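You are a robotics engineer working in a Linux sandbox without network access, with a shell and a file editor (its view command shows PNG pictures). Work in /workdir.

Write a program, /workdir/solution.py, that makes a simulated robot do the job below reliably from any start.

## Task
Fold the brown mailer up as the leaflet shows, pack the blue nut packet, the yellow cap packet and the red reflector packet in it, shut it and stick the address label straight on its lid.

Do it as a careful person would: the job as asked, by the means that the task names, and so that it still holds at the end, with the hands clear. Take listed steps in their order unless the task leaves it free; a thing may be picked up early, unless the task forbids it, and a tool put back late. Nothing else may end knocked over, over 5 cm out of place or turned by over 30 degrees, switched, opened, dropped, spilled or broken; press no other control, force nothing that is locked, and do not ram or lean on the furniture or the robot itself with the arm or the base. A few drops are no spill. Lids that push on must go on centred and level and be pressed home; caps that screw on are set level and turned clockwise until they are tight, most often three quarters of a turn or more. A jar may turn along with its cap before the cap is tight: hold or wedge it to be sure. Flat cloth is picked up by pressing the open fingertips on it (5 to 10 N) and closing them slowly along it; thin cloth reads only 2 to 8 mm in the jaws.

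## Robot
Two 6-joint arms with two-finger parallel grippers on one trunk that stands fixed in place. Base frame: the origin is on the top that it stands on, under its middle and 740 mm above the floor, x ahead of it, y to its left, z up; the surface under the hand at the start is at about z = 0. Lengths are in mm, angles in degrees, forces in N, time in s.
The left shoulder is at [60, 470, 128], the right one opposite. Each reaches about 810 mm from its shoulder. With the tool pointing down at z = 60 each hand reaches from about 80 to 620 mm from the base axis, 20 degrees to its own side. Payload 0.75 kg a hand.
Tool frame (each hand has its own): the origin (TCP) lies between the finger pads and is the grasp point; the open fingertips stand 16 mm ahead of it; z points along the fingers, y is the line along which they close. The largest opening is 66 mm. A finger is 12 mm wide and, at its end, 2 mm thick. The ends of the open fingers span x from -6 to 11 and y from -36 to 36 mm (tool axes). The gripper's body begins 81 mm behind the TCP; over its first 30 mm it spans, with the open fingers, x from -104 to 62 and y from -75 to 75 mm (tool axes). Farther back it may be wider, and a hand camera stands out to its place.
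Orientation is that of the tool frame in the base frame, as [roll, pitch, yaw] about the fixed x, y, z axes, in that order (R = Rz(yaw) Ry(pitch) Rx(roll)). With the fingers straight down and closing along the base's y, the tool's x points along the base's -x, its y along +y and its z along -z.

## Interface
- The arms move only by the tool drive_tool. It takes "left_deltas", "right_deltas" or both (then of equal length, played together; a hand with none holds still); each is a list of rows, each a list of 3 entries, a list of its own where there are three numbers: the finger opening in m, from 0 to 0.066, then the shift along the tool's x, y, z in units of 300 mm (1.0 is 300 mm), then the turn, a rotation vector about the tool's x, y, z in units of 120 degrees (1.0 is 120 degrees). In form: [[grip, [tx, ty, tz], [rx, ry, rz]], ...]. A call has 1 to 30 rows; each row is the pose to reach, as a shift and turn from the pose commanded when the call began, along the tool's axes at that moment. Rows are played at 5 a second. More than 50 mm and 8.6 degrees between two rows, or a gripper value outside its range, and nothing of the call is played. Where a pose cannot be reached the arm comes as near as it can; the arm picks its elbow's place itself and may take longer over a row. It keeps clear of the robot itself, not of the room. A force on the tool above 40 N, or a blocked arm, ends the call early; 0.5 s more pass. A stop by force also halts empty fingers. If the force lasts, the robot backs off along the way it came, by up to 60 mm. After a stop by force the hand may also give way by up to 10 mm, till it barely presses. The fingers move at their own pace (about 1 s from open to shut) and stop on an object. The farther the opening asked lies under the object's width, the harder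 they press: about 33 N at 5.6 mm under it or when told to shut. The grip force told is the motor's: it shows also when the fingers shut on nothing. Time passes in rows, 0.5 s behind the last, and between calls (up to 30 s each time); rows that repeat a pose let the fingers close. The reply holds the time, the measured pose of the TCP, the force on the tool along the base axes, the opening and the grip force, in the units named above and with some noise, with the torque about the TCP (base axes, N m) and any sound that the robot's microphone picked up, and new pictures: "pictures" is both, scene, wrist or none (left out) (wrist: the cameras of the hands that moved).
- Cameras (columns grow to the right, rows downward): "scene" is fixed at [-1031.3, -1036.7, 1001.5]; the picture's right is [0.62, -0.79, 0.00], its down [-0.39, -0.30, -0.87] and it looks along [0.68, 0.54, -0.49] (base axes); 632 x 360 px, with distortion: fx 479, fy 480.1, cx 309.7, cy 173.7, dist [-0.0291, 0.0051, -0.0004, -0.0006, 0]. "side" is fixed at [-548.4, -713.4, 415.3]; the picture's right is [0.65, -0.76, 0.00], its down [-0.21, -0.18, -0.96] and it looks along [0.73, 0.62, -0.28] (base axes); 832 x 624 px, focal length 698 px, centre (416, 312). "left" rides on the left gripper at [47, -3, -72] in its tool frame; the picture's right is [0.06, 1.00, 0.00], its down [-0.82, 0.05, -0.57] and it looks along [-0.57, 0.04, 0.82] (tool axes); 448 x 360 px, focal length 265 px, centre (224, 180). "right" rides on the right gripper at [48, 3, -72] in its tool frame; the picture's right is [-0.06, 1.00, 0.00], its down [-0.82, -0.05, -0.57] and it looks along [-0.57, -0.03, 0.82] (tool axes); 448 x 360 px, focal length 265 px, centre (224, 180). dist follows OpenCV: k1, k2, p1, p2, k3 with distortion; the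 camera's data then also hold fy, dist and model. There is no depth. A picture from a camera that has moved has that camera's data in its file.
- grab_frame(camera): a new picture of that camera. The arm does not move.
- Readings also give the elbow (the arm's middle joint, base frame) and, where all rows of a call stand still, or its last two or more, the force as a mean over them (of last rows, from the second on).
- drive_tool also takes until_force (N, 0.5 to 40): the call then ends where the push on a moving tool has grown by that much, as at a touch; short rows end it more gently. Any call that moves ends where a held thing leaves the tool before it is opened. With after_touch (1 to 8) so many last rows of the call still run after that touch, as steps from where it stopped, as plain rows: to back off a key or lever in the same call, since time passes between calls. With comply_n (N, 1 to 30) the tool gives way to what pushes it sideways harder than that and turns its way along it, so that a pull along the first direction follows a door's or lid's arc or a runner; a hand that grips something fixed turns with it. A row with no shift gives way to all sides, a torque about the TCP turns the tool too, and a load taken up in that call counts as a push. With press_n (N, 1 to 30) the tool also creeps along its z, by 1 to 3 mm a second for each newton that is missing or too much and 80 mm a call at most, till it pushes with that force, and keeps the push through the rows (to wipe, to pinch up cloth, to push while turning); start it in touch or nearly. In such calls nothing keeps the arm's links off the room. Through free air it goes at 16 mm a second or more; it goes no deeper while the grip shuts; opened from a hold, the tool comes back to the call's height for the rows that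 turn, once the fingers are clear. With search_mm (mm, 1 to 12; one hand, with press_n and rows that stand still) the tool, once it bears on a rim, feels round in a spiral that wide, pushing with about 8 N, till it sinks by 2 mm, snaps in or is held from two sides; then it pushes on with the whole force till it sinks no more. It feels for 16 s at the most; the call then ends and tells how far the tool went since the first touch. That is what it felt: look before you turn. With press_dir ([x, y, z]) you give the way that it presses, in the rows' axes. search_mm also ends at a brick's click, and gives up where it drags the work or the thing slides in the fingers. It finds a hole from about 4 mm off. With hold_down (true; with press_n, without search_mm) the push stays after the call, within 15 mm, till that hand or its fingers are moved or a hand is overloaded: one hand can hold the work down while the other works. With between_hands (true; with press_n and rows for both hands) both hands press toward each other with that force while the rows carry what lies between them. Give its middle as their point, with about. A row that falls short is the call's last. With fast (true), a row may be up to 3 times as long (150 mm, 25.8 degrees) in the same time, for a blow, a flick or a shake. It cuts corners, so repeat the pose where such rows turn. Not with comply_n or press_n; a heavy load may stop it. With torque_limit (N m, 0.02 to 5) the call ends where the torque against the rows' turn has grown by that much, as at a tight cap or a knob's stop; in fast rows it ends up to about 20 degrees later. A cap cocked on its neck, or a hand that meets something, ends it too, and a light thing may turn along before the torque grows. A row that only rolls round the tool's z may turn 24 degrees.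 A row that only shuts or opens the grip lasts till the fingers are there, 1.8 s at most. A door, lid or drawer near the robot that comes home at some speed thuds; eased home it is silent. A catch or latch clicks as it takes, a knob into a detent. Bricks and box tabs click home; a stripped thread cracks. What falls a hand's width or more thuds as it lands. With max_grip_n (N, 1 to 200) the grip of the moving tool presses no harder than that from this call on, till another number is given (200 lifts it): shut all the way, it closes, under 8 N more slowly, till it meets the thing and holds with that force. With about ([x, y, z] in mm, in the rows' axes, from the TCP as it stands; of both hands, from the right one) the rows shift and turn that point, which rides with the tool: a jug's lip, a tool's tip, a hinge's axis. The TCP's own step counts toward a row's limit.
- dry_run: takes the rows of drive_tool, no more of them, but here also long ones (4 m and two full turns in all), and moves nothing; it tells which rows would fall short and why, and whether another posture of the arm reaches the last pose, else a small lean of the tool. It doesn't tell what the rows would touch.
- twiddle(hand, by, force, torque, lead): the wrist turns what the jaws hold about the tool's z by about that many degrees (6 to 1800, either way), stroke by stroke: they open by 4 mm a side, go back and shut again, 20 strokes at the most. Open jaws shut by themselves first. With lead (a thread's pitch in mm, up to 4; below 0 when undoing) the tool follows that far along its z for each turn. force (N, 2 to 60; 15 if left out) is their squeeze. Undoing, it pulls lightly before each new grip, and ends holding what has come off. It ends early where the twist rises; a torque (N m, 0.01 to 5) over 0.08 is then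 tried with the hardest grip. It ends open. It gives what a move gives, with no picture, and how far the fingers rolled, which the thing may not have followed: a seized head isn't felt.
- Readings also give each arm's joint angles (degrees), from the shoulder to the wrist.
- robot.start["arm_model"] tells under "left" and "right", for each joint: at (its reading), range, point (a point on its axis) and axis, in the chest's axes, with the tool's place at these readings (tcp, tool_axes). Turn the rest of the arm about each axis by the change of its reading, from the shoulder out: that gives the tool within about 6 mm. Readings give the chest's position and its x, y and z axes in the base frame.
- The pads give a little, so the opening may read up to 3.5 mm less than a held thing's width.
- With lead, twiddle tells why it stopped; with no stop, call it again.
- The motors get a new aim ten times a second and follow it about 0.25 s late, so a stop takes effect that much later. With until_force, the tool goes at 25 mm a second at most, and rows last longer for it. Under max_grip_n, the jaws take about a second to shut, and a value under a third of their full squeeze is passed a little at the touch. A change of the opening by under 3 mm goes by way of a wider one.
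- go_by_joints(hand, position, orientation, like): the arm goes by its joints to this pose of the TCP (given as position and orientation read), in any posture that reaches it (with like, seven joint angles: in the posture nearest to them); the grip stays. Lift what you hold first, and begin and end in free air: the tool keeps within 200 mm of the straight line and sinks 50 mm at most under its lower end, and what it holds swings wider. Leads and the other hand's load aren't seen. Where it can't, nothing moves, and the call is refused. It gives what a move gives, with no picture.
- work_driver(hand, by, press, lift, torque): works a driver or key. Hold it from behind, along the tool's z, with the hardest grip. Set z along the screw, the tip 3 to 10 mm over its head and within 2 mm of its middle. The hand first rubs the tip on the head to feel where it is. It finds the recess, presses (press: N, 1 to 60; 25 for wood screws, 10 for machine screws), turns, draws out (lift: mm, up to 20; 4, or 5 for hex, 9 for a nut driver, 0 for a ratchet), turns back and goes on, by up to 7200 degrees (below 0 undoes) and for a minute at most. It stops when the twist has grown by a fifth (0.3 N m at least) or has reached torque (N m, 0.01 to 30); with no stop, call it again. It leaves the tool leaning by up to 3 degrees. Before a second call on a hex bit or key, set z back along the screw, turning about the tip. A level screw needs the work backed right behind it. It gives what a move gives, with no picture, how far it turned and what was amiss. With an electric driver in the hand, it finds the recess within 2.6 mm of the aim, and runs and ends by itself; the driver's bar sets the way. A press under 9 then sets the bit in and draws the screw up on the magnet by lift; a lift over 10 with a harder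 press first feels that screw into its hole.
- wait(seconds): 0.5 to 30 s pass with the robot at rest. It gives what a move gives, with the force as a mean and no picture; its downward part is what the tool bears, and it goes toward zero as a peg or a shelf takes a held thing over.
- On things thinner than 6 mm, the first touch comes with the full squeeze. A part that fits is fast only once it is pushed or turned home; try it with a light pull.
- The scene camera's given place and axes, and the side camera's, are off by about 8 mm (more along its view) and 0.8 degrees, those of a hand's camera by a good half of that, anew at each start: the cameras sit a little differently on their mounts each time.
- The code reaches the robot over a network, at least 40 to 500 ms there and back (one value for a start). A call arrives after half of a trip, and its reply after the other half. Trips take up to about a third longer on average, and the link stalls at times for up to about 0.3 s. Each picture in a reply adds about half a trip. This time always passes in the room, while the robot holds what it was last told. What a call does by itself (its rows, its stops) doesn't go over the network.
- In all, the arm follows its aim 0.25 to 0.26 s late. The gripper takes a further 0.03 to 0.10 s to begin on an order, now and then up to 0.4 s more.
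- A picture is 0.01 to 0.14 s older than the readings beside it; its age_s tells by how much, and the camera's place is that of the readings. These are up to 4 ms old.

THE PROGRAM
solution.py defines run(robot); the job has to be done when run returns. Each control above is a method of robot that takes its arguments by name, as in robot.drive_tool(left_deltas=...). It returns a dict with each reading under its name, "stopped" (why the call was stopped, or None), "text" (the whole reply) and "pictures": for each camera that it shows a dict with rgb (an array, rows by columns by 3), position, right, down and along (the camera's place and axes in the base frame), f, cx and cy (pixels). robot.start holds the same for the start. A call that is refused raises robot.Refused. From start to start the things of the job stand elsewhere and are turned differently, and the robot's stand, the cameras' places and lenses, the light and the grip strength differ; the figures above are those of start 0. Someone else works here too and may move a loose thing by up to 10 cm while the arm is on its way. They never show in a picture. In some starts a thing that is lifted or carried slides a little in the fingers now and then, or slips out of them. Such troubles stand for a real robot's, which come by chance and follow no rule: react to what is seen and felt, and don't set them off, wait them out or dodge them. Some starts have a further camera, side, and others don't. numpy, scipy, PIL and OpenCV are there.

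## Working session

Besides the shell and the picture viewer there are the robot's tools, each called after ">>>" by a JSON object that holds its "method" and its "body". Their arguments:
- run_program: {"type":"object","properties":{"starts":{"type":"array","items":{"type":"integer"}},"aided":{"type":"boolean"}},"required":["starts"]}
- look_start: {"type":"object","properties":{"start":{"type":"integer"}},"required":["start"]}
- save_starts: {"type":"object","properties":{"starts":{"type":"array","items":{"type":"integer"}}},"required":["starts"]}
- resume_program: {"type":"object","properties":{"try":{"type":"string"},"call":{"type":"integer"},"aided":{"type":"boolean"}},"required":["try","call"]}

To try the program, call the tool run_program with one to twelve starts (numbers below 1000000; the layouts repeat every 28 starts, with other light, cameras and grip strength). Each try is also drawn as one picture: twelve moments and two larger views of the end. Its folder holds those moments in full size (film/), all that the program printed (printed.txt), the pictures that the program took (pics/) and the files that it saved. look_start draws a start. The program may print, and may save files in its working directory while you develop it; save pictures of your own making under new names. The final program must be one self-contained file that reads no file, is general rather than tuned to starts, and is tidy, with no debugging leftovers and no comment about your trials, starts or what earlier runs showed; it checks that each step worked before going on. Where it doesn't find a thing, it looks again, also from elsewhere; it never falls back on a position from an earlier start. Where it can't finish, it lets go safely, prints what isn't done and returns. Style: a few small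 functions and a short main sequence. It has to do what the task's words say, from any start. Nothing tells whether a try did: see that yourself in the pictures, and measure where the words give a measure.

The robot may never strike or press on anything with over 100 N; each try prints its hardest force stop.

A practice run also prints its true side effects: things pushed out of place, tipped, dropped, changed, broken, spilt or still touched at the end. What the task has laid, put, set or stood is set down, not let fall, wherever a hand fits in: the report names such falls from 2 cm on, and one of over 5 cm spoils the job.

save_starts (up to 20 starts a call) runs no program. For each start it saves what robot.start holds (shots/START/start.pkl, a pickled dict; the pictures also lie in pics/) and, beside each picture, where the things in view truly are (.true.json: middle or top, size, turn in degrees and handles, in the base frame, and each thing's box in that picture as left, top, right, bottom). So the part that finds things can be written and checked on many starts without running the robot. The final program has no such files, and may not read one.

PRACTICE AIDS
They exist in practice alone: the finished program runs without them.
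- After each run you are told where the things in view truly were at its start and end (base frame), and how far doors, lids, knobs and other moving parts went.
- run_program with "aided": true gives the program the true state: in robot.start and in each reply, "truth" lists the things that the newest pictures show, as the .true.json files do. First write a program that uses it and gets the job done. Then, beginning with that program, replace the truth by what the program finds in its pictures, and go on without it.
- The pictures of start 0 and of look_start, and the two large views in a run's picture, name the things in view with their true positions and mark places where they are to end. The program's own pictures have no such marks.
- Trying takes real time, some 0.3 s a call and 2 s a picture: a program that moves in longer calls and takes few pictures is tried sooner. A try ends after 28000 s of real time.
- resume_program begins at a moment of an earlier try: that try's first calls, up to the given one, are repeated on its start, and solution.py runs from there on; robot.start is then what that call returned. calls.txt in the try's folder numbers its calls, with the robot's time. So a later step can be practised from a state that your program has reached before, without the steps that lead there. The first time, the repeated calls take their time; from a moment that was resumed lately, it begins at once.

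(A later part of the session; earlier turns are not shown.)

```bash
cd /workdir; sed -n '/^cal/,$p' runs/050_start11/log.txt | grep -v "press\|travel" | cut -c1-190
```

```text
cal [-1.0 -0.6 -0.0 3.3 -2.8 1.1] [-6.7 1.4 -0.5 0.1 0.4] [-1.6 -0.2 -0.5 5.9 1.1 -2.1] [6.6 -1.4 0.1 0.3 0.3] [4.2 2.7 0.2]
== front wall 33
40 drag:897<front_wall t=91 box=[93 219 -10]t0 L[35 65 3] e[3 -1 0] F[4 -1 7] g=0.0 R[157 -56 4] e[-3 0 1] F[-4 -9 10] g=0.0 
41 let_up:720<drag<front_wall t=93 box=[93 219 -10]t0 L[31 66 64] e[0 1 1] F[0 0 -1] g=0.0 R[161 -55 62] e[1 1 -1] F[0 1 -2] g=0.0 
43 watch:754<drag<front_wall t=98 box=[93 219 -10]t0 R[116 -159 259] e[0 -1 2] F[1 3 -1] g=66.0 
44 LOOK drag:900<front_wall lr ok 250/0.99 0.2s err=[4.4 1.9 0.6] 
54 drag:897<front_wall t=115 box=[85 219 -3]t0 L[49 59 3] e[1 -3 0] F[3 -2 4] g=0.0 R[160 -75 4] e[0 -1 1] F[-2 -6 9] g=0.0 
55 let_up:720<drag<front_wall t=117 box=[85 219 -3]t0 L[47 61 64] e[-1 -1 1] F[0 -1 -2] g=0.0 R[159 -74 60] e[-1 0 -3] F[1 1 -2] g=0.0 
57 watch:754<drag<front_wall t=122 box=[85 219 -3]t0 R[103 -170 259] e[0 0 3] F[1 5 3] g=66.0 
58 LOOK drag:900<front_wall lr ok 238/0.99 0.2s err=[4.9 3.4 0.3] 
68 drag:897<front_wall t=139 box=[86 222 -2]t0 L[49 54 3] e[1 -3 0] F[3 0 3] g=0.0 R[155 -80 4] e[-3 1 1] F[-3 -8 10] g=0.0 
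69 let_up:720<drag<front_wall t=141 box=[86 222 -2]t0 L[46 56 62] e[-2 -2 -1] F[1 0 -2] g=0.0 R[158 -80 60] e[0 0 -3] F[0 1 -3] g=0.0 
71 watch:754<drag<front_wall t=146 box=[86 222 -2]t0 R[99 -174 259] e[0 0 2] F[2 6 2] g=66.0 
72 LOOK drag:900<front_wall lr ok 235/0.99 0.2s err=[4.8 2.2 0.1] 
80 drag:897<front_wall t=160 box=[86 222 -2]t0 L[49 56 4] e[1 -1 1] F[-1 2 0] g=0.0 R[158 -81 4] e[0 -1 1] F[-2 -6 10] g=0.0 
81 let_up:720<drag<front_wall t=162 box=[86 223 -2]t0 L[47 56 65] e[-1 0 2] F[0 0 -1] g=0.0 R[158 -82 61] e[0 -1 -2] F[0 1 -1] g=0.0 
83 watch:754<drag<front_wall t=167 box=[86 223 -2]t0 R[97 -175 258] e[-3 1 2] F[2 5 1] g=66.0 
84 LOOK drag:900<front_wall lr ok 242/1.00 0.2s err=[5.5 2.8 0.7] 
85 release:724<withdraw t=170 box=[86 223 -2]t0 L[47 55 109] e[-1 -1 1] F[0 0 -1] g=30.0 
87 watch:754<inspect t=176 box=[86 223 -2]t0 L[110 136 260] e[0 -1 1] F[1 -1 -1] g=66.0 
88 LOOK inspect:762 lr ok 418/0.95 0.2s err=[5.4 4.1 0.8] 
95 drag:897<front_wall t=194 box=[84 217 -1]t0 L[54 65 3] e[3 3 0] F[1 11 16] g=0.0 R[156 -78 4] e[-2 0 1] F[1 2 7] g=0.0 
96 let_up:720<drag<front_wall t=196 box=[84 216 0]t0 L[50 61 62] e[-2 -1 -1] F[0 0 -2] g=0.0 R[158 -80 60] e[1 0 -3] F[1 2 -2] g=0.0 
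98 watch:754<drag<front_wall t=201 box=[84 216 0]t0 R[95 -172 257] e[0 0 1] F[0 1 -2] g=66.0 
99 LOOK drag:900<front_wall lr ok 238/1.00 0.2s err=[5.5 3.0 0.1] 
101 LOOK approach:771<prise<front_wall lr ok 279/1.00 0.2s err=[5.0 3.3 0.0] 
102 lever:840<prise<front_wall t=208 box=[84 216 0]t0 L[-82 48 7] e[-1 0 0] F[0 0 2] g=66.0 
103 lever:842<prise<front_wall t=210 box=[84 216 0]t0 L[-82 48 2] e[-1 -1 1] F[2 2 28] g=65.2 
104 bear:708<lever<prise t=211 box=[84 216 0]t0 L[-82 48 2] e[-1 -1 1] F[0 2 16] g=65.4 
105 bear:708<lever<prise t=212 box=[84 216 0]t0 L[-82 48 2] e[-1 -1 1] F[0 2 24] g=65.4 
106 lever:845<prise<front_wall t=213 box=[84 216 0]t0 L[-82 47 2] e[-3 -1 1] F[-1 2 22] g=64.0 
107 lever:851<prise<front_wall t=216 box=[81 217 0]t0 L[-72 48 8] e[3 0 -0] F[3 -1 8] g=45.8 
108 bear:708<lever<prise t=217 box=[81 217 0]t0 L[-72 48 7] e[3 1 -1] F[3 2 26] g=44.8 
109 lever:853<prise<front_wall t=218 box=[80 216 0]t0 L[-73 48 5] e[2 0 0] F[2 4 8] g=45.2 
110 lever:856<prise<front_wall t=220 box=[84 215 0]t0 L[-81 47 52] e[0 -2 -1] F[0 0 -2] g=66.0 
111 LOOK prise:870<front_wall lr ok 312/0.95 0.2s err=[5.1 3.1 0.0] 
113 LOOK approach:771<prise<front_wall lr ok 272/1.00 0.2s err=[5.1 3.2 -0.1] 
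114 lever:840<prise<front_wall t=226 box=[84 215 0]t0 L[-81 47 6] e[0 -1 0] F[0 -1 1] g=66.0 
115 lever:842<prise<front_wall t=227 box=[84 215 0]t0 L[-81 48 2] e[0 0 1] F[4 4 32] g=65.4 
116 bear:708<lever<prise t=228 box=[84 215 0]t0 L[-81 48 2] e[0 0 1] F[2 6 12] g=65.4 
117 bear:708<lever<prise t=230 box=[84 215 0]t0 L[-81 48 2] e[0 0 1] F[2 2 26] g=65.6 
118 bear:708<lever<prise t=230 box=[84 215 0]t0 L[-81 48 2] e[0 0 1] F[1 2 19] g=65.6 
119 lever:845<prise<front_wall t=232 box=[83 215 0]t0 L[-80 48 2] e[-2 -1 1] F[-3 0 18] g=61.6 
120 bear:708<lever<prise t=233 box=[83 215 0]t0 L[-79 48 2] e[-2 0 1] F[-4 2 24] g=61.6 
121 lever:851<prise<front_wall t=235 box=[83 215 0]t0 L[-79 48 9] e[-1 0 1] F[-4 -4 12] g=61.2 front=14
122 bear:708<lever<prise t=236 box=[83 215 0]t0 L[-78 48 9] e[-1 0 1] F[-3 -2 27] g=61.2 
123 lever:851<prise<front_wall t=238 box=[83 215 0]t0 L[-77 48 15] e[-1 0 1] F[-5 1 23] g=60.4 front=27
124 lever:851<prise<front_wall t=240 box=[83 215 0]t0 L[-74 48 21] e[-2 0 0] F[-4 4 23] g=59.2 front=40
125 lever:851<prise<front_wall t=241 box=[83 215 0]t0 L[-72 49 22] e[-1 0 0] F[-6 2 23] g=58.8 front=44
STOP 126 stopped in row 7 (left hand): the held thing left the tool; the commanded pose is now the measured one
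126 lever:853<prise<front_wall t=243 box=[84 216 -1]t0 L[-78 47 14] e[0 0 0] F[0 1 1] g=46.4 front=17
127 lever:856<prise<front_wall t=244 box=[86 215 -1]t0 L[-82 43 61] e[0 -4 0] F[0 -1 -2] g=65.6 
128 LOOK prise:870<front_wall lr ok 357/0.96 0.2s err=[4.6 3.3 0.7] 
130 pinch:785<front_wall t=250 box=[86 215 -1]t0 L[-83 47 23] e[1 -1 -1] F[-2 -1 -2] g=43.6 
131 pinch:786<front_wall t=252 box=[90 215 -1]t0 L[-86 46 24] e[1 -1 -0] F[-2 -1 1] g=2.4 front=32
132 front_wall:916 t=256 box=[90 215 -1]t0 L[-31 47 35] e[3 -1 2] F[0 2 5] g=2.4 front=123
133 front_wall:917 t=259 box=[89 214 -1]t0 L[-21 47 26] e[3 -2 2] F[2 3 22] g=2.4 front=143 Lfrontear=-11 Rfrontear=-11
134 front_wall:919 t=263 box=[86 215 0]t0 L[-60 46 41] e[-1 -2 2] F[0 2 0] g=2.2 front=79 Lfrontear=-1 Rfrontear=-1
135 front_wall:921 t=265 box=[44 208 5]t0 L[-60 45 41] e[1 -3 2] F[1 1 0] g=2.2 
136 release:724<front_wall t=267 box=[44 208 5]t0 L[-68 48 77] e[0 0 -1] F[0 0 -2] g=25.2 front=76
138 watch:754<inspect t=273 box=[44 208 5]t0 L[160 135 266] e[0 0 2] F[0 0 -1] g=65.2 
139 LOOK inspect:762 lr ok 411/0.91 0.3s err=[5.4 3.5 0.7] 
== back wall 139
141 LOOK approach:771<prise<back_wall lr ok 286/0.99 0.2s err=[5.8 1.9 0.6] 
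142 lever:840<prise<back_wall t=279 box=[44 208 5]t0 L[256 3 6] e[-1 -1 -0] F[0 0 1] g=59.2 
143 lever:842<prise<back_wall t=281 box=[44 208 5]t0 L[257 3 2] e[0 -1 1] F[-2 -1 18] g=58.8 
144 bear:708<lever<prise t=281 box=[44 208 5]t0 L[257 3 2] e[0 -1 1] F[-2 0 22] g=58.8 
145 lever:845<prise<back_wall t=283 box=[46 208 5]t0 L[255 3 2] e[2 -1 1] F[4 -4 13] g=54.4 
146 bear:708<lever<prise t=284 box=[46 208 5]t0 L[255 4 2] e[2 -1 1] F[2 -2 24] g=54.4 
147 lever:851<prise<back_wall t=287 box=[46 208 5]t0 L[254 4 9] e[2 0 1] F[5 -4 16] g=54.0 tuck=13
148 bear:708<lever<prise t=288 box=[46 208 5]t0 L[254 4 9] e[2 0 1] F[5 -4 22] g=53.8 
149 lever:851<prise<back_wall t=290 box=[46 208 5]t0 L[252 4 14] e[1 0 1] F[6 -5 21] g=53.2 tuck=26
150 lever:851<prise<back_wall t=292 box=[46 207 5]t0 L[249 6 19] e[1 0 1] F[3 -2 27] g=52.6 tuck=39
151 bear:708<lever<prise t=293 box=[46 207 5]t0 L[249 5 20] e[1 0 1] F[7 -3 17] g=51.2 
152 lever:851<prise<back_wall t=294 box=[45 207 6]t0 L[248 1 23] e[2 0 1] F[5 -3 22] g=49.8 tuck=47
153 lever:853<prise<back_wall t=296 box=[45 207 6]t0 L[254 1 14] e[2 1 1] F[0 -1 4] g=49.6 tuck=25
154 lever:856<prise<back_wall t=298 box=[42 207 6]t0 L[262 1 62] e[2 1 -0] F[0 0 -2] g=65.6 tuck=20
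155 LOOK prise:870<back_wall lr ok 290/0.94 0.3s err=[5.5 3.5 0.3] tuck=24(20)
161 pinch:785<back_wall t=311 box=[42 207 6]t0 L[247 -6 22] e[1 0 -2] F[5 -1 -2] g=51.8 
162 pinch:786<back_wall t=314 box=[43 208 5]t0 L[243 -4 22] e[-2 -2 -2] F[1 -2 1] g=2.2 lid=2 tuck=50
164 back_wall:938 t=324 box=[40 206 7]t0 L[-104 -6 91] e[5 -1 1] F[4 2 3] g=1.8 back=90 lid=18 Rbackear=-5 tuck=6
165 back_wall:939 t=328 box=[40 206 7]t1 L[93 -8 193] e[2 -1 -1] F[0 -1 -1] g=1.8 back=74 lid=6 Rbackear=-1 Rinner=2 Router=-3 Rtop=2 tuck=20
166 release:724<back_wall t=330 box=[40 206 7]t0 L[88 -8 228] e[3 0 0] F[0 -1 -1] g=24.8 back=71 Router=0 Rtop=-1
167 let_up:720<back_wall t=333 box=[40 207 7]t0 R[29 -169 121] e[-2 1 -2] F[0 1 -2] g=0.0 
169 watch:754<inspect t=338 box=[40 207 7]t0 L[169 129 263] e[0 -1 -1] F[1 0 2] g=65.6 
171 watch:754<inspect t=342 box=[40 207 7]t0 R[109 -182 259] e[2 1 -0] F[-1 -3 -1] g=66.0 
172 LOOK inspect:762 lr ok 276/0.76 288/0.79 285/0.81 3.7s err=[8.4 3.2 1.1] front=68(75) back=76(71) lid=1(6) tuck=15(20)
== right ears 172
174 LOOK approach:771<pinch<grab_front lr ok 208/0.77 211/0.86 0.7s err=[6.5 6.3 0.5] front=68(75) back=76(71) lid=-1(6) tuck=23(20)
175 pinch:785<grab_front<ears t=355 box=[40 207 7]t0 L[-61 77 32] e[2 0 1] F[0 -1 2] g=35.6 
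176 pinch:786<grab_front<ears t=357 box=[43 207 7]t1 L[-63 77 31] e[2 0 -1] F[0 0 1] g=1.8 back=69 front=67
178 watch:754<slide<ears t=360 box=[44 207 7]t1 R[150 -206 253] e[1 1 -2] F[1 5 2] g=66.0 
179 slide:796<ears t=364 box=[212 189 0]t1 L[-63 78 31] e[0 1 -0] F[0 0 0] g=1.8 
180 slide:797<ears t=366 box=[211 191 -1]t0 L[-64 78 30] e[0 3 -2] F[0 -2 6] g=1.8 
181 LOOK inspect:762<slide<ears r ok 239/0.85 0.1s err=[5.4 4.3 0.9] back=74(68) lid=-2(5)
183 fold_flap:990<ears t=371 box=[211 191 -1]t0 R[91 -125 18] e[-2 4 3] F[-1 -2 1] g=0.0 
185 fold_flap:992<ears t=378 box=[212 191 -1]t0 R[53 -51 28] e[-3 0 2] F[0 -5 2] g=0.0 back=62 Rbackear=158
186 fold_flap:993<ears t=382 box=[212 191 -1]t0 R[33 -145 68] e[-2 -1 -3] F[1 4 -2] g=0.0 Rbackear=84
TEXT clock: 384.2 | left_position: [151.1, 283.7, 39.7] | left_orientation: [158.3, 15.8, 87.9] | left_contact_force: [0.0, -0.3, 8.8] | left_torque: [0.02, -0.16, 0.05] | left_finger_gap: 1
188 release:724<withdraw t=387 box=[212 188 0]t0 L[-79 93 72] e[0 -1 2] F[0 0 -3] g=29.8 
189 release:724<withdraw t=389 box=[212 188 0]t0 R[-98 -166 97] e[6 1 8] F[-1 2 -2] g=30.0 
191 watch:754<inspect t=394 box=[212 188 0]t0 L[20 158 260] e[-1 1 2] F[0 0 -1] g=65.8 
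TEXT clock: 396.5 | left_position: [227.1, 341.5, 277.6] | left_orientation: [-176.9, 12.5, 90.0] | left_contact_force: [-0.1, 0.0, -0.5] | left_mean force: [-0.64, 0.18, -0.27] | left_torqu
```

```bash
cd /workdir; sed -n '/^186 /,$p' runs/050_start11/log.txt | cut -c1-330; tail -12 runs/050_start11/calls.txt | cut -c1-400
```

```text
186 fold_flap:993<ears t=382 box=[212 191 -1]t0 R[33 -145 68] e[-2 -1 -3] F[1 4 -2] g=0.0 Rbackear=84
TEXT clock: 384.2 | left_position: [151.1, 283.7, 39.7] | left_orientation: [158.3, 15.8, 87.9] | left_contact_force: [0.0, -0.3, 8.8] | left_torque: [0.02, -0.16, 0.05] | left_finger_gap: 1.8 | left_gripper_force: 33.0 | left_joint angles: [81.8, -27.6, 0.0, 160.3, -35.6, 33.2, 20.5] | left_elbow: [48.0, 555.0, 421.1] | 
187 travel:700<fold_flap<ears t=384 box=[212 191 -1]t0 R[-83 -159 70] e[2 -2 19] F[1 -3 0] g=0.0 
188 release:724<withdraw t=387 box=[212 188 0]t0 L[-79 93 72] e[0 -1 2] F[0 0 -3] g=29.8 
189 release:724<withdraw t=389 box=[212 188 0]t0 R[-98 -166 97] e[6 1 8] F[-1 2 -2] g=30.0 
190 travel:700<watch<inspect t=392 box=[212 188 0]t0 L[20 159 259] e[-1 1 1] F[-1 0 -1] g=29.8 
191 watch:754<inspect t=394 box=[212 188 0]t0 L[20 158 260] e[-1 1 2] F[0 0 -1] g=65.8 
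TEXT clock: 396.5 | left_position: [227.1, 341.5, 277.6] | left_orientation: [-176.9, 12.5, 90.0] | left_contact_force: [-0.1, 0.0, -0.5] | left_mean force: [-0.64, 0.18, -0.27] | left_torque: [0.05, 0.05, 0.0] | left_finger_gap: 65.8 | left_gripper_force: 0.0 | left_joint angles: [25.6, -29.9, 0.0, 109.4, 12.7, 97.6, -
192 travel:700<watch<inspect t=396 box=[212 188 0]t0 R[20 -166 270] e[16 0 16] F[-3 -4 -4] g=30.0 
181 366.3 s drive_tool
182 369.9 s drive_tool
183 370.8 s drive_tool
184 377.5 s drive_tool
185 378.2 s drive_tool
186 382.0 s drive_tool
187 384.2 s drive_tool
188 386.8 s drive_tool
189 389.0 s drive_tool
190 392.4 s drive_tool
191 393.7 s drive_tool
192 396.5 s drive_tool
```

```bash
cd /workdir; sed -n '/^== back wall/,$p' runs/050_start12/log.txt | grep -v "press\|lever" | cut -c1-190
```

```text
== back wall 144
145 travel:700<approach<prise t=312 box=[45 209 5]t0 L[252 0 21] e[-3 -4 0] F[0 -1 1] g=59.3 
146 LOOK approach:771<prise<back_wall lr ok 301/0.99 0.2s err=[3.5 2.2 0.3] 
159 LOOK prise:870<back_wall lr ok 298/0.91 0.2s err=[3.3 2.6 -0.4] 
164 travel:700<pinch<back_wall t=347 box=[41 208 6]t0 L[265 -8 44] e[1 2 -0] F[1 0 1] g=51.7 
165 pinch:785<back_wall t=349 box=[41 208 6]t0 L[245 -9 23] e[1 0 -1] F[3 -2 -1] g=52.0 
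166 pinch:786<back_wall t=351 box=[40 207 6]t0 L[243 -9 22] e[-1 -1 -2] F[2 -2 0] g=3.1 tuck=48
168 back_wall:938 t=362 box=[39 207 6]t0 L[-110 -8 90] e[2 -2 0] F[4 2 2] g=2.3 back=89 lid=18 Rbackear=-4 tuck=7
169 back_wall:939 t=366 box=[40 207 6]t0 L[86 -7 193] e[-2 1 -0] F[1 -3 0] g=2.1 back=75 lid=6 Rbackear=-1 Rinner=2 Router=-3 tuck=19
170 release:724<back_wall t=368 box=[40 207 6]t0 L[78 -7 227] e[-3 0 -1] F[0 -1 -2] g=25.0 back=71 Router=-1
171 let_up:720<back_wall t=371 box=[40 208 6]t0 R[27 -172 119] e[-1 -2 -4] F[0 1 -3] g=0.0 
172 travel:700<watch<inspect t=374 box=[40 208 6]t0 L[165 124 263] e[-1 0 -1] F[2 -1 1] g=25.0 
173 watch:754<inspect t=376 box=[40 208 6]t0 L[165 124 263] e[-1 1 -1] F[2 -1 2] g=66.0 
174 travel:700<watch<inspect t=380 box=[40 208 6]t0 R[110 -199 270] e[2 -3 1] F[-2 -5 -3] g=0.0 
175 watch:754<inspect t=381 box=[40 208 6]t0 R[111 -199 270] e[2 -2 1] F[-1 -5 -2] g=65.5 
176 LOOK inspect:762 lr ok 347/0.85 0.2s err=[3.6 1.3 0.0] back=74(71) lid=1(6)
== right ears 176
177 travel:700<approach<pinch t=388 box=[40 208 6]t0 L[-67 89 81] e[0 0 6] F[0 0 1] g=35.9 
178 LOOK approach:771<pinch<grab_front lr ok 350/0.84 0.3s err=[-0.1 3.2 -0.4] lid=1(6)
179 pinch:785<grab_front<ears t=391 box=[40 208 6]t0 L[-61 75 31] e[1 -1 -3] F[-1 0 2] g=35.9 
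180 pinch:786<grab_front<ears t=393 box=[40 208 6]t0 L[-60 74 30] e[2 -1 -3] F[0 2 8] g=2.1 
181 travel:700<watch<slide t=396 box=[40 207 6]t0 R[149 -214 263] e[1 1 -3] F[0 6 3] g=65.5 
182 watch:754<slide<ears t=397 box=[40 207 6]t0 R[149 -215 264] e[1 1 -2] F[1 1 0] g=65.5 
183 slide:796<ears t=402 box=[216 190 0]t1 L[-61 75 32] e[1 -1 -1] F[-2 3 0] g=2.1 front=78
184 slide:797<ears t=403 box=[216 190 0]t0 L[-60 76 31] e[2 0 -2] F[2 -5 11] g=2.1 back=69
185 LOOK inspect:762<slide<ears r ok 243/0.87 0.2s err=[4.4 1.1 -0.2] back=72(69) lid=2(6)
186 travel:700<fold_flap<ears t=408 box=[216 190 0]t0 R[92 -161 56] e[-1 -2 2] F[0 0 1] g=0.0 
187 fold_flap:990<ears t=409 box=[216 190 0]t0 R[88 -132 16] e[-2 2 1] F[-3 -4 1] g=0.0 
189 fold_flap:992<ears t=417 box=[216 191 0]t0 R[54 -57 26] e[-2 -1 -0] F[-2 -6 0] g=0.0 back=61 Rbackear=161
190 fold_flap:993<ears t=421 box=[216 191 0]t0 R[35 -149 67] e[2 0 -5] F[2 3 -1] g=0.0 Rbackear=86
191 travel:700<fold_flap<ears t=423 box=[216 191 0]t0 R[-86 -161 57] e[-1 -2 -0] F[-1 0 2] g=0.0 
192 fold_flap:990<ears t=424 box=[216 191 0]t0 R[-80 -134 18] e[0 0 -1] F[0 -3 0] g=0.0 
194 fold_flap:992<ears t=432 box=[221 195 3]t0 R[-45 -59 26] e[6 0 0] F[-1 -5 0] g=0.0 Rfrontear=162
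195 fold_flap:993<ears t=436 box=[221 195 3]t0 R[-35 -143 70] e[3 -1 -5] F[1 5 -2] g=0.0 Rfrontear=86
196 travel:700<watch<slide t=439 box=[221 195 3]t0 R[-21 -205 264] e[2 1 -2] F[0 1 -1] g=0.0 
197 watch:754<slide<ears t=440 box=[221 195 3]t0 R[-21 -207 268] e[2 0 2] F[1 4 1] g=65.5 
198 slide:796<ears t=442 box=[210 171 1]t0 L[-61 75 31] e[2 -2 -2] F[0 1 -1] g=2.1 
199 slide:797<ears t=444 box=[209 171 1]t0 L[-60 75 31] e[1 -2 -3] F[2 -3 9] g=2.1 
200 LOOK inspect:762<slide<ears r ok 318/0.95 0.2s err=[4.3 0.7 -0.3] back=66(61) lid=-0(5)
201 release:724<ears t=447 box=[209 172 0]t0 L[-72 90 77] e[-1 -3 -3] F[-1 0 -2] g=30.2 front=76
202 travel:700<watch<inspect t=451 box=[209 172 0]t0 L[31 163 262] e[1 -2 0] F[-2 0 -2] g=30.2 
203 watch:754<inspect t=452 box=[209 172 0]t0 L[31 163 262] e[1 -1 0] F[-1 0 -0] g=66.0 
204 LOOK inspect:762 lr ok 631/0.98 0.2s err=[2.9 1.3 0.5] lid=2(5)
== right wall 204
205 travel:700<approach<pinch t=457 box=[209 172 0]t0 L[83 153 73] e[1 1 -2] F[1 0 1] g=55.9 
206 LOOK approach:771<pinch<right_wall lr ok 535/0.94 0.3s err=[3.3 0.7 0.6] back=65(62) lid=1(5)
207 pinch:785<right_wall t=460 box=[209 172 0]t0 L[71 77 43] e[-2 0 -3] F[0 0 1] g=55.9 
208 pinch:786<right_wall t=463 box=[204 170 3]t0 L[79 75 43] e[-4 0 -3] F[-1 1 7] g=3.4 back=64
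209 raise_side:1034<right_wall t=466 box=[211 209 1]t9 L[72 81 66] e[-1 -1 -1] F[-2 0 1] g=2.1 back=69 Louter=2
210 travel:700<raise_side<right_wall t=470 box=[212 209 1]t9 R[-17 -209 59] e[0 -1 1] F[0 0 3] g=65.5 
211 raise_side:1036<right_wall t=472 box=[209 175 1]t9 L[72 81 65] e[-2 -1 -3] F[0 1 -2] g=2.1 R[-13 -175 56] e[0 -2 -2] F[0 -3 1] g=65.5 
212 raise_side:1038<right_wall t=474 box=[207 174 0]t6 L[73 76 45] e[-3 1 -1] F[0 2 3] g=2.1 R[-7 -158 76] e[1 -1 -0] F[-1 -4 -2] g=65.8 back=76 Rinner=7 Router=25 Rtop=8
213 raise_side:1039<right_wall t=476 box=[206 174 0]t6 L[74 76 45] e[-2 1 -1] F[0 1 14] g=2.3 
214 raise_side:1041<right_wall t=479 box=[207 174 0]t2 R[-8 -74 123] e[1 0 0] F[-1 -5 -1] g=65.8 back=71 Rfrontear=88 Router=84
215 right_wall:1092 t=481 box=[207 174 0]t0 L[59 76 47] e[-1 0 -1] F[0 2 12] g=2.3 back=88
216 roll_over:1052<right_wall t=484 box=[207 174 0]t0 R[-8 -36 111] e[1 1 1] F[-1 -7 0] g=66.0 Rfrontear=93 Rinner=12 Rtop=41
217 roll_over:1053<right_wall t=487 box=[206 174 0]t0 R[-7 -60 93] e[1 2 3] F[1 4 2] g=0.0 Rbackear=90 Router=90
218 roll_over:1054<right_wall t=490 box=[206 174 0]t0 R[-7 -90 80] e[1 3 1] F[2 5 2] g=65.8 Rinner=10 Rtop=46
219 roll_over:1055<right_wall t=495 box=[207 173 0]t0 R[-10 -105 38] e[-1 5 1] F[2 10 1] g=66.0 Rfrontear=89 Rinner=92 Router=88 Rtop=52
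220 roll_over:1056<right_wall t=497 box=[208 171 1]t0 R[-12 -88 40] e[0 0 8] F[-2 -11 5] g=21.3 Rfrontear=92 Rinner=105 Router=90 Rtop=47
221 roll_over:1057<right_wall t=499 box=[208 171 1]t0 R[-12 -88 40] e[0 1 8] F[1 4 8] g=20.8 Rinner=108 Rtop=45
222 release:724<right_wall t=501 box=[208 173 1]t1 L[60 148 78] e[0 -1 -1] F[0 0 -2] g=30.2 front=78 Rfrontear=89 Rinner=112
223 travel:700<pinch<grab_front t=506 box=[209 175 1]t0 L[-69 86 73] e[-1 0 -2] F[1 0 0] g=36.1 back=80 Louter=0 Rinner=120
224 pinch:785<grab_front<right_wall t=508 box=[209 175 1]t0 L[-60 71 32] e[0 0 -1] F[0 0 2] g=36.1 front=80 Rinner=122 Rtop=47
225 pinch:786<grab_front<right_wall t=510 box=[209 176 1]t1 L[-60 70 31] e[-1 1 -3] F[-1 1 4] g=2.1 Rtop=50
226 right_wall:1097 t=513 box=[213 175 -1]t1 L[-61 70 32] e[-2 2 -2] F[-4 5 2] g=3.9 Rtop=54
227 seat:1067<right_wall t=514 box=[213 175 -1]t1 R[-10 -94 40] e[3 3 7] F[3 10 4] g=9.4 Rtop=56
228 seat:1067<right_wall t=516 box=[213 174 0]t1 R[-12 -93 40] e[3 3 6] F[2 8 4] g=10.4 Rinner=120
229 seat:1067<right_wall t=518 box=[213 173 -1]t2 R[-10 -94 39] e[3 1 6] F[-1 -8 4] g=8.3 front=82 Rtop=59
230 seat:1070<right_wall t=523 box=[212 174 0]t1 R[-12 -94 31] e[2 1 -2] F[2 4 -1] g=8.6 front=89 Rtop=61
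231 seat:1074<right_wall t=524 box=[212 174 0]t1 R[-12 -94 31] e[2 2 -2] F[2 4 -3] g=8.6 
232 seat:1075<right_wall t=527 box=[211 172 0]t3 R[-13 -93 75] e[0 1 -8] F[0 1 -0] g=24.2 Louter=2 Rbackear=87 Rinner=73 Router=79 Rtop=35
233 seat:1077<right_wall t=528 box=[211 172 0]t3 R[-12 -87 79] e[1 3 4] F[-1 -4 0] g=0.0 Rfrontear=86 Rinner=76 Router=51
234 seat:1078<right_wall t=531 box=[211 174 0]t1 R[-14 -93 66] e[-1 0 3] F[-1 -3 23] g=0.0 Rinner=79 Router=49
235 let_up:720<seat<right_wall t=534 box=[211 174 0]t1 R[-14 -95 102] e[-1 -2 -1] F[-1 -7 -2] g=0.0 front=91 Rinner=72
236 release:724<right_wall t=536 box=[212 174 -1]t0 L[-54 87 80] e[3 1 -1] F[0 0 -2] g=30.2 front=76 Louter=0
237 travel:700<watch<inspect t=539 box=[212 174 -1]t0 L[22 162 260] e[-2 -1 -1] F[-2 0 -2] g=30.2 back=69
238 watch:754<inspect t=541 box=[212 174 -1]t0 L[23 163 261] e[0 0 -0] F[-1 0 -2] g=66.0 
239 travel:700<watch<inspect t=544 box=[212 174 -1]t0 R[0 -186 264] e[1 1 -2] F[2 5 2] g=0.0 
240 watch:754<inspect t=546 box=[212 174 -1]t0 R[0 -186 264] e[1 1 -2] F[2 6 3] g=65.5 
241 LOOK inspect:762 lr ok 378/0.63 558/0.87 1.2s err=[3.3 0.7 0.4] lid=8(5) tuck=4(19) Rtop=54(34) Rinner=45(72)
242 travel:700<approach<pinch t=552 box=[212 174 -1]t0 L[84 152 75] e[1 1 0] F[1 0 1] g=55.9 
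243 LOOK approach:771<pinch<right_wall lr ok 522/0.94 0.3s err=[3.9 0.5 0.8] lid=10(5) tuck=10(19) Rtop=58(34) Rinner=51(72)
244 pinch:785<right_wall t=555 box=[212 174 -1]t0 L[73 78 45] e[-1 1 -1] F[1 1 1] g=55.9 
245 pinch:786<right_wall t=558 box=[212 174 0]t0 L[74 77 45] e[-2 0 -1] F[-1 1 4] g=2.1 
246 raise_side:1034<right_wall t=561 box=[215 212 0]t9 L[72 82 67] e[0 1 -0] F[-2 -1 1] g=2.1 
247 travel:700<raise_side<right_wall t=565 box=[216 213 0]t9 R[-16 -209 57] e[0 0 -1] F[0 0 1] g=65.5 Louter=2
248 raise_side:1036<right_wall t=566 box=[213 178 0]t9 L[71 82 65] e[-3 2 -2] F[1 0 -2] g=2.1 R[-12 -175 56] e[1 0 -2] F[0 0 2] g=65.5 
249 raise_side:1038<right_wall t=569 box=[212 175 0]t0 L[72 76 45] e[-3 1 -1] F[0 1 1] g=2.1 R[-12 -158 76] e[-1 -2 -1] F[-1 -2 0] g=65.5 back=71
250 raise_side:1039<right_wall t=570 box=[212 174 0]t0 L[73 77 45] e[-3 1 -1] F[1 0 11] g=2.1 
251 raise_side:1041<right_wall t=574 box=[211 174 0]t0 R[-10 -73 124] e[0 -1 1] F[0 -4 -1] g=65.5 
252 right_wall:1092 t=576 box=[212 174 0]t0 L[58 77 47] e[-2 1 -1] F[2 0 7] g=2.1 back=89
253 roll_over:1052<right_wall t=579 box=[212 174 0]t0 R[-11 -33 114] e[0 1 4] F[-1 -3 0] g=65.5 
254 roll_over:1053<right_wall t=582 box=[212 174 0]t0 R[-11 -61 85] e[0 -2 -4] F[2 5 -1] g=0.0 
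255 roll_over:1054<right_wall t=585 box=[212 174 0]t0 R[-11 -91 77] e[0 0 -2] F[0 6 0] g=65.5 Rinner=77 Router=14
TEXT clock: 589.9 | left_position: [276.6, 266.4, 61.3] | left_orientation: [-176.9, 68.3, 95.6] | left_contact_force: [0.7, -1.3, 7.0] | left_torque: [-0.19, 0.07, -0.01] | left_finger_gap:
256 roll_over:1055<right_wall t=590 box=[212 175 0]t0 R[-12 -105 51] e[0 4 14] F[2 9 10] g=64.7 Rinner=94 Router=0 Rtop=16
257 roll_over:1056<right_wall t=592 box=[212 175 0]t0 R[-13 -92 33] e[-1 -1 1] F[-1 -6 -1] g=18.5 Rinner=72 Router=14 Rtop=34
258 roll_over:1057<right_wall t=594 box=[211 175 0]t0 R[-12 -92 32] e[-2 0 -1] F[1 6 0] g=3.1 Rfrontear=93
259 release:724<right_wall t=597 box=[210 178 0]t0 L[59 146 77] e[-3 0 -2] F[1 -1 -3] g=30.2 Louter=0 Rfrontear=90
260 travel:700<pinch<grab_front t=601 box=[210 178 0]t0 L[-64 85 76] e[2 1 1] F[0 0 1] g=36.1 back=71
261 pinch:785<grab_front<right_wall t=603 box=[210 178 0]t0 L[-58 70 31] e[-1 1 -2] F[0 -1 1] g=36.1 
262 pinch:786<grab_front<right_wall t=605 box=[213 176 -1]t0 L[-62 71 31] e[-1 1 -2] F[0 1 5] g=2.1 
263 right_wall:1097 t=608 box=[211 172 -2]t3 L[-56 73 34] e[-3 0 -0] F[-2 2 4] g=2.3 back=68 front=88 Louter=2 Rfrontear=92
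264 seat:1067<right_wall t=609 box=[210 172 -2]t3 R[-4 -97 30] e[2 0 -3] F[3 10 -0] g=3.1 front=90 Rfrontear=85
265 seat:1067<right_wall t=611 box=[209 171 -2]t2 R[-4 -95 26] e[2 -1 -7] F[3 12 0] g=5.2 Rinner=69 Rtop=32
266 seat:1067<right_wall t=613 box=[211 170 -2]t3 R[-4 -94 33] e[3 -1 -0] F[-1 -5 -0] g=2.6 Rfrontear=89
267 seat:1070<right_wall t=618 box=[210 170 -2]t2 R[-3 -93 29] e[3 0 -4] F[0 1 0] g=2.3 
268 seat:1074<right_wall t=619 box=[210 170 -2]t2 R[-3 -91 29] e[3 1 -4] F[2 6 -0] g=2.6 Rfrontear=92
269 seat:1075<right_wall t=622 box=[212 172 -1]t2 R[-10 -95 81] e[0 0 -2] F[-1 -2 -1] g=23.4 Rfrontear=86 Rtop=30
270 seat:1077<right_wall t=623 box=[212 172 -1]t2 R[-9 -92 77] e[1 1 2] F[1 1 2] g=0.0 
TEXT clock: 625.9 | left_position: [158.2, 249.9, 50.1] | left_orientation: [-176.0, 19.8, 93.4] | left_contact_force: [0.1, -1.1, -0.1] | left_torque: [-0.03, 0.02, -0.09] | left_finger_gap
271 seat:1078<right_wall t=626 box=[211 174 -1]t1 R[-9 -100 47] e[0 -4 -15] F[2 4 14] g=0.0 front=92 Rfrontear=83 Router=3
272 let_up:720<seat<right_wall t=628 box=[211 174 -1]t1 R[-11 -97 103] e[-2 -2 -0] F[-2 -6 -2] g=0.0 Router=13
273 release:724<right_wall t=631 box=[213 175 -2]t0 L[-54 90 78] e[1 3 -3] F[0 1 -2] g=30.2 front=76 Louter=0
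274 travel:700<watch<inspect t=634 box=[213 175 -2]t0 L[21 162 261] e[0 0 -0] F[-2 1 -2] g=30.2 back=66 lid=4
275 watch:754<inspect t=636 box=[213 175 -2]t0 L[21 163 261] e[0 0 -0] F[-1 0 -3] g=66.0 
276 travel:700<watch<inspect t=640 box=[213 175 -2]t0 R[4 -186 263] e[1 0 -3] F[2 5 2] g=0.0 
277 watch:754<inspect t=641 box=[213 175 -2]t0 R[3 -186 265] e[1 0 -1] F[2 5 2] g=65.5 
278 LOOK inspect:762 lr ok 296/0.45 590/0.89 1.1s err=[3.2 0.6 -0.1] lid=12(4) tuck=3(19) Rfrontear=87(82) Rtop=56(30) Rinner=45(68)
```

```bash
cd /workdir; cat dev/dry.py; cat dev/chk.py | head -70; python3 dev/dry.py 11 | grep -v lever | cut -c1-200
```

```text
"""dry.py LAYOUTS [function filters]: runs the steps without physics; reports reach and collisions per call."""
import sys,pickle,inspect,json,glob,os
sys.path.insert(0,'/workdir/dev'); os.makedirs('/tmp/dry',exist_ok=True); os.chdir('/tmp/dry')
import numpy as np, chk, types
S=types.ModuleType('S'); src=open('/workdir/solution.py').read(); src=src[:src.index('# ======== dev')]; exec(compile(src,'solution.py','exec'),S.__dict__)
FILT=[a for a in sys.argv[2:]]; seen={}
class Fake(S.Rig):
    def play(s,tracks,**o):
        s.capped=o.get('max_grip_n',8 if s.capped else 200)<100
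        fr=[f for f in inspect.stack(0) if f.filename=='solution.py' and f.function not in('go','move','run','grip','<lambda>')]
        on=not FILT or any(f.function in FILT for f in fr)
        worst={}; qs={a.side:[] for a in tracks}
        for i in range(max(map(len,tracks.values()))):
            for a,t in tracks.items():
                aim=t[min(i,len(t)-1)]; q=S.joints_for(a.side,aim.pose,a.q)
                if q is None: worst[a.side+' UNREACH']=0
                else:
                    if np.abs(q-a.q).max()>25: worst[a.side+' JUMP']=-int(np.abs(q-a.q).max())
                    a.q=q; qs[a.side].append(q)
                a.aim=aim; a.gap=max(aim.grip,3)+(17 if s.capped and aim.grip<60 else 0); a.force=-aim.push
            if on and (i%2==0 or i==len(t)-1):
                out,_=chk.check({a.side:(a.goal,a.gap) for a in s.arms},near={a.side:a.q for a in s.arms},lim=8)
                if s.panels:
                    bp=chk.box_parts(s.box.pose,s.box.angles)
                    for a in tracks: out.update(chk.near_pairs(chk.hand_parts(a.goal,a.gap)[0],bp,5,a.side[0].upper()+':'))
                for k,v in out.items(): worst[k]=min(v,worst.get(k,99))
        s.rows+=i+3.5; s.calls+=1
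        if any(f.function=='seat' for f in fr): s.clicks+=1
        for side,q in qs.items():
            if q:
                q=np.array(q)
                for k,v in (('q5lo',np.abs(q[:,4]).min()-18),('q46',165-np.abs(q[:,[3,5]]).max()),('q5hi',120-q[:,4].max()),('q3lo',q[:,2].min()-34),('q3hi',170-q[:,2].max()),('own',min(np.hypot(*(S.links(side,k)[4][:2,3]-S.SHOULDER[side][:2])) for k in q)-200)):
                    if v<0: worst[side[0]+k]=int(v)
        if on:
            key='<'.join(f'{f.function}:{f.lineno}' for f in fr[:3])
            for k,v in worst.items():
                d=seen.setdefault(key,{}); d[k]=min(d.get(k,(99,)),(v,s.n))
    carry=None; capped=False; panels=False; rows=0; calls=0
    def move(s,paths,grip=None,push=None,mm=30,degrees=6,free=False,**o):
        s.panels=free and any(f.function=='travel' for f in inspect.stack(0)[:4]); return super().move(paths,grip,push,mm,degrees,False,**o)
    def views(s,*a): s.pics+=len(a); return []
    def scene(s): pass
    pics=0
def look(rig,box,*a): rig.pics+=len(a or rig.arms); return True
S.look=look; S.calibrate=lambda *a:0; S.support=lambda *a:(99,1)
for n in (range(28) if sys.argv[1]=='all' else map(int,sys.argv[1].split(','))):
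    class Rb: start=pickle.load(open(f'/workdir/shots/{n}/start.pkl','rb'))
    T={t['name']:t for f in glob.glob(f'/workdir/shots/{n}/pics/*.true.json') for t in json.load(open(f))['things']}; m=T['brown mailer']
    chk.place_world(T)
    def search(box,*a): box.place[:]=*m['centre'][:2],(m['yaw']+180)%180-90; return 1
    S.search=search; S.TRUTH=T; S.__dict__['print']=print
    if os.path.exists('/workdir/dev/dryx.py'): exec(open('/workdir/dev/dryx.py').read())
    rig=Fake(Rb); rig.n=n; rig.box=box=S.Box()
    try:
        S.survey(rig,box)
        for name,do,done in S.plan(rig,box):
            if name==os.environ.get('UNTIL'): break
            do(); S.inspect(rig,box)
    except S.Trouble as t: print(n,'TROUBLE',t,[f'{f.function}:{f.lineno}' for f in inspect.trace(0)][-4:])
for k,d in seen.items(): print(k,' '.join(f'{a}={v}'+(f'@{n}' if sys.argv[1]!='0' else '') for a,(v,n) in d.items()))
print('calls',rig.calls,'sim s',round(rig.rows*.2),'pics',rig.pics)
import numpy as np, cv2
from scipy.spatial import ConvexHull
from itertools import product
for f in ('geo','box','see','arm'): exec(open(f'/workdir/dev/{f}.py').read())
class Hull:
    def __init__(s, pts):
        pts=np.array(pts,float); h=ConvexHull(pts); s.v=pts[h.vertices]; s.eq=np.unique(h.equations.round(4),axis=0)
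        s.faces=[]
        P=[]
        for e in s.eq:
            f=s.v[np.abs(s.v@e[:3]+e[3])<.1]
            if len(f)<3: continue
            c=f.mean(0); a=unit(f[0]-c); b=np.cross(e[:3],a); f=f[np.argsort(np.arctan2((f-c)@b,(f-c)@a))]; s.faces.append(f)
            for p,q in zip(f,np.roll(f,1,0)):
                P+=list(np.linspace(p,q,int(np.linalg.norm(p-q)/5)+2))
        s.p=np.unique(np.round(P,1),axis=0); s.c=s.v.mean(0); s.r=np.linalg.norm(s.v-s.c,axis=1).max()
def cube(x,y,z): return Hull(list(product(x,y,z)))
def cyl(r,z0,z1): return Hull([(r*np.cos(a),r*np.sin(a),z) for a in np.arange(12)*np.pi/6 for z in (z0,z1)])
FING=Hull([(x,y,16.3) for x in(-1.5,8.3) for y in(0,2)]+[(x,y,-39) for x in(-23,30) for y in(4.3,30)]+[(x,y,-81) for x in(-23,30) for y in(7,26)])
HANDP={'rail':cube((-30,30),(-73,73),(-100,-81)),'motor':cube((-28,28),(-38,38),(-215,-100)),'bracket':cube((-108,-28),(-25,25),(-133,-90)),'cam':cube((38,62),(-24,24),(-95,-65))}
FORE=cyl(27,0,300); UPPER=cyl(32,0,306)
WORLD={'foot':(cyl(50,0,45),shift(-10,0,0)),'block':(cyl(38,45,115),shift(-10,0,0)),'bar':(cyl(22,0,500),shift(-10,0,110)@turn('y',-17.5)),
 'lbase':(cyl(75,0,165),shift(60,470,0)),'lbase2':(cube((-150,160),(-95,95),(6,14)),shift(60,470,0)),'lbox':(cube((-200,-70),(-55,55),(6,65)),shift(60,470,0)),'rbase':(cyl(75,0,165),shift(60,-470,0)),
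 'leaflet':(Hull([(x,y,z) for y in(-100,400) for x,z in((400,0),(593,265),(593,0))]),np.eye(4)),
 'board':(cube((-40,360),(-320,-73),(0,12)),np.eye(4)),'feeder':(cube((185,345),(-300,-105),(0,87)),np.eye(4))}
PH={n:Hull([(x,y,z) for x,y in p[3] for z in(0,3)]) for n,p in PANELS.items()}
def hand_parts(T,g,side=None,near=None):
    d={k:(h,T) for k,h in HANDP.items()}
    d['f+']=(FING,T@shift(0,g/2,0)); d['f-']=(FING,T@np.diag([1,-1,1,1.])@shift(0,g/2,0))
    q=joints_for(side,T,near) if side else None
    if q is not None:
        F=links(side,q); d['fore']=(FORE,F[3]); d['upper']=(UPPER,F[1]@turn('y',11.2))
    return d,q
def box_parts(B,ang): return {n:(PH[n],B@F) for n,F in panel_frames(ang).items()}
def dist(a,b):
    (h,T),(k,U)=a,b
    d=np.linalg.norm(apply(T,h.c)-apply(U,k.c))-h.r-k.r
    if d>40: return d
    M=inv(U)@T
    return min((apply(M,h.p)@k.eq[:,:3].T+k.eq[:,3]).max(1).min(),(apply(inv(M),k.p)@h.eq[:,:3].T+h.eq[:,3]).max(1).min())
def near_pairs(A,Bp,lim,tag=''):
    return {f'{tag}{a}/{b}':round(d) for a in A for b in Bp if (d:=dist(A[a],Bp[b]))<lim}
def check(hands,B=None,ang={},lim=12,fl=3,near={}):
    """hands: {side:(T,gap)}"""
    out={}; P={}; Q={}
    for s,(T,g) in hands.items():
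        P[s],Q[s]=hand_parts(T,g,s,near.get(s)); t=s[0].upper()+':'
        if Q[s] is None: out[t+'UNREACH']=0
        out.update(near_pairs({k:v for k,v in P[s].items() if k!='upper'},WORLD,lim+2,t))
        for k,(h,U) in P[s].items():
            z=apply(U,h.v)[:,2].min()
            if z<(lim if k[:2] not in('f+','f-') else 0): out[t+k+'/table']=round(z)
        if B is not None:
            bp=box_parts(B,ang)
            out.update(near_pairs({k:v for k,v in P[s].items() if k not in('f+','f-')},bp,lim,t))
            out.update(near_pairs({k:P[s][k] for k in('f+','f-')},bp,fl,t))
    if len(P)==2: out.update(near_pairs(P['left'],P['right'],lim+10,'LR:'))
    if B is not None: out.update({k:v for k,v in near_pairs(box_parts(B,ang),{k:v for k,v in WORLD.items() if k!='lbase2'},5,'box:').items()})
    return out,Q
def draw(hands,B=None,ang={},az=225,el=35,centre=None,scale=1.1,size=(480,400),world=True):
    parts=[]
    for s,(T,g) in hands.items(): parts+=[(v,(90,90,200) if s=='left' else (90,170,90)) for k,v in hand_parts(T,g,s)[0].items() if k!='upper']
    if B is not None: parts+=[(v,(215,170,110)) for v in box_parts(B,ang).values()]
    if world: parts+=[(v,(170,170,170)) for k,v in WORLD.items() if k in('foot','block','lbase','leaflet','board','feeder')]
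    V=(turn('z',az+90)@turn('x',90-el))[:3,:3]; c=np.array(centre if centre is not None else B[:3,3]+(20,0,70))
    img=np.full((size[1],size[0],3),245,np.uint8); zb=np.full(img.shape[:2],-1e9); yy,xx=np.mgrid[:size[1],:size[0]]
    for (h,T),col in parts:
        for f in h.faces:
            p=(apply(T,f)-c)@V*scale*(1,-1,1)+(size[0]/2,size[1]/2,0); n=np.cross(p[1]-p[0],p[2]-p[0])
            if abs(n[2])<1e-3: continue
travel:700<watch:753<survey:816 lown=-11@11
watch:754<survey:816 lown=-11@11
travel:700<survey:822 lown=-148@11
travel:700<watch:753<survey:824 lown=-11@11
watch:754<survey:824 lown=-11@11
survey:825 lown=-11@11
survey:827 lown=-11@11
travel:700<press:713<drag:894 lown=-11@11
travel:700<watch:753<inspect:761 lown=-57@11
watch:754<inspect:761 lown=-13@11
travel:700<approach:770<prise:866 lown=-13@11
travel:700<approach:770<pinch:782 lown=-20@11
pinch:785<grab_front:946<ears:999 lown=-20@11
pinch:786<grab_front:946<ears:999 lown=-18@11
slide:796<ears:999 lown=-68@11
slide:797<ears:999 lown=-57@11
fold_flap:990<ears:1004 R:rail/block=10@11
slide:796<ears:1006 lown=-57@11
slide:797<ears:1006 lown=-38@11
release:724<ears:1007 lown=-57@11
roll_over:1056<right_wall:1093 rq3lo=-10@11
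roll_over:1057<right_wall:1093 rq3lo=-9@11
travel:700<pinch:784<grab_front:946 lown=-55@11
pinch:785<grab_front:946<right_wall:1096 lown=-52@11
pinch:786<grab_front:946<right_wall:1096 lown=-38@11
right_wall:1097 lown=-38@11
let_up:720<seat:1079<right_wall:1098 rq3lo=0@11
release:724<right_wall:1099 lown=-29@11
travel:700<watch:753<slide:795 lown=-4@11
travel:700<raise_side:1035<left_wall:1104 lown=-47@11
raise_side:1036<left_wall:1104 lown=-43@11
raise_side:1038<left_wall:1104 lown=-22@11
raise_side:1041<left_wall:1104 lown=-12@11
fold_flap:992<wing:1129 LR:bracket/rail=14@11
fold_flap:993<wing:1129 LR:bracket/rail=14@11
wing:1130 lown=-23@11
tuck:1147 LR:bracket/rail=10@11
calls 267 sim s 621 pics 63
```

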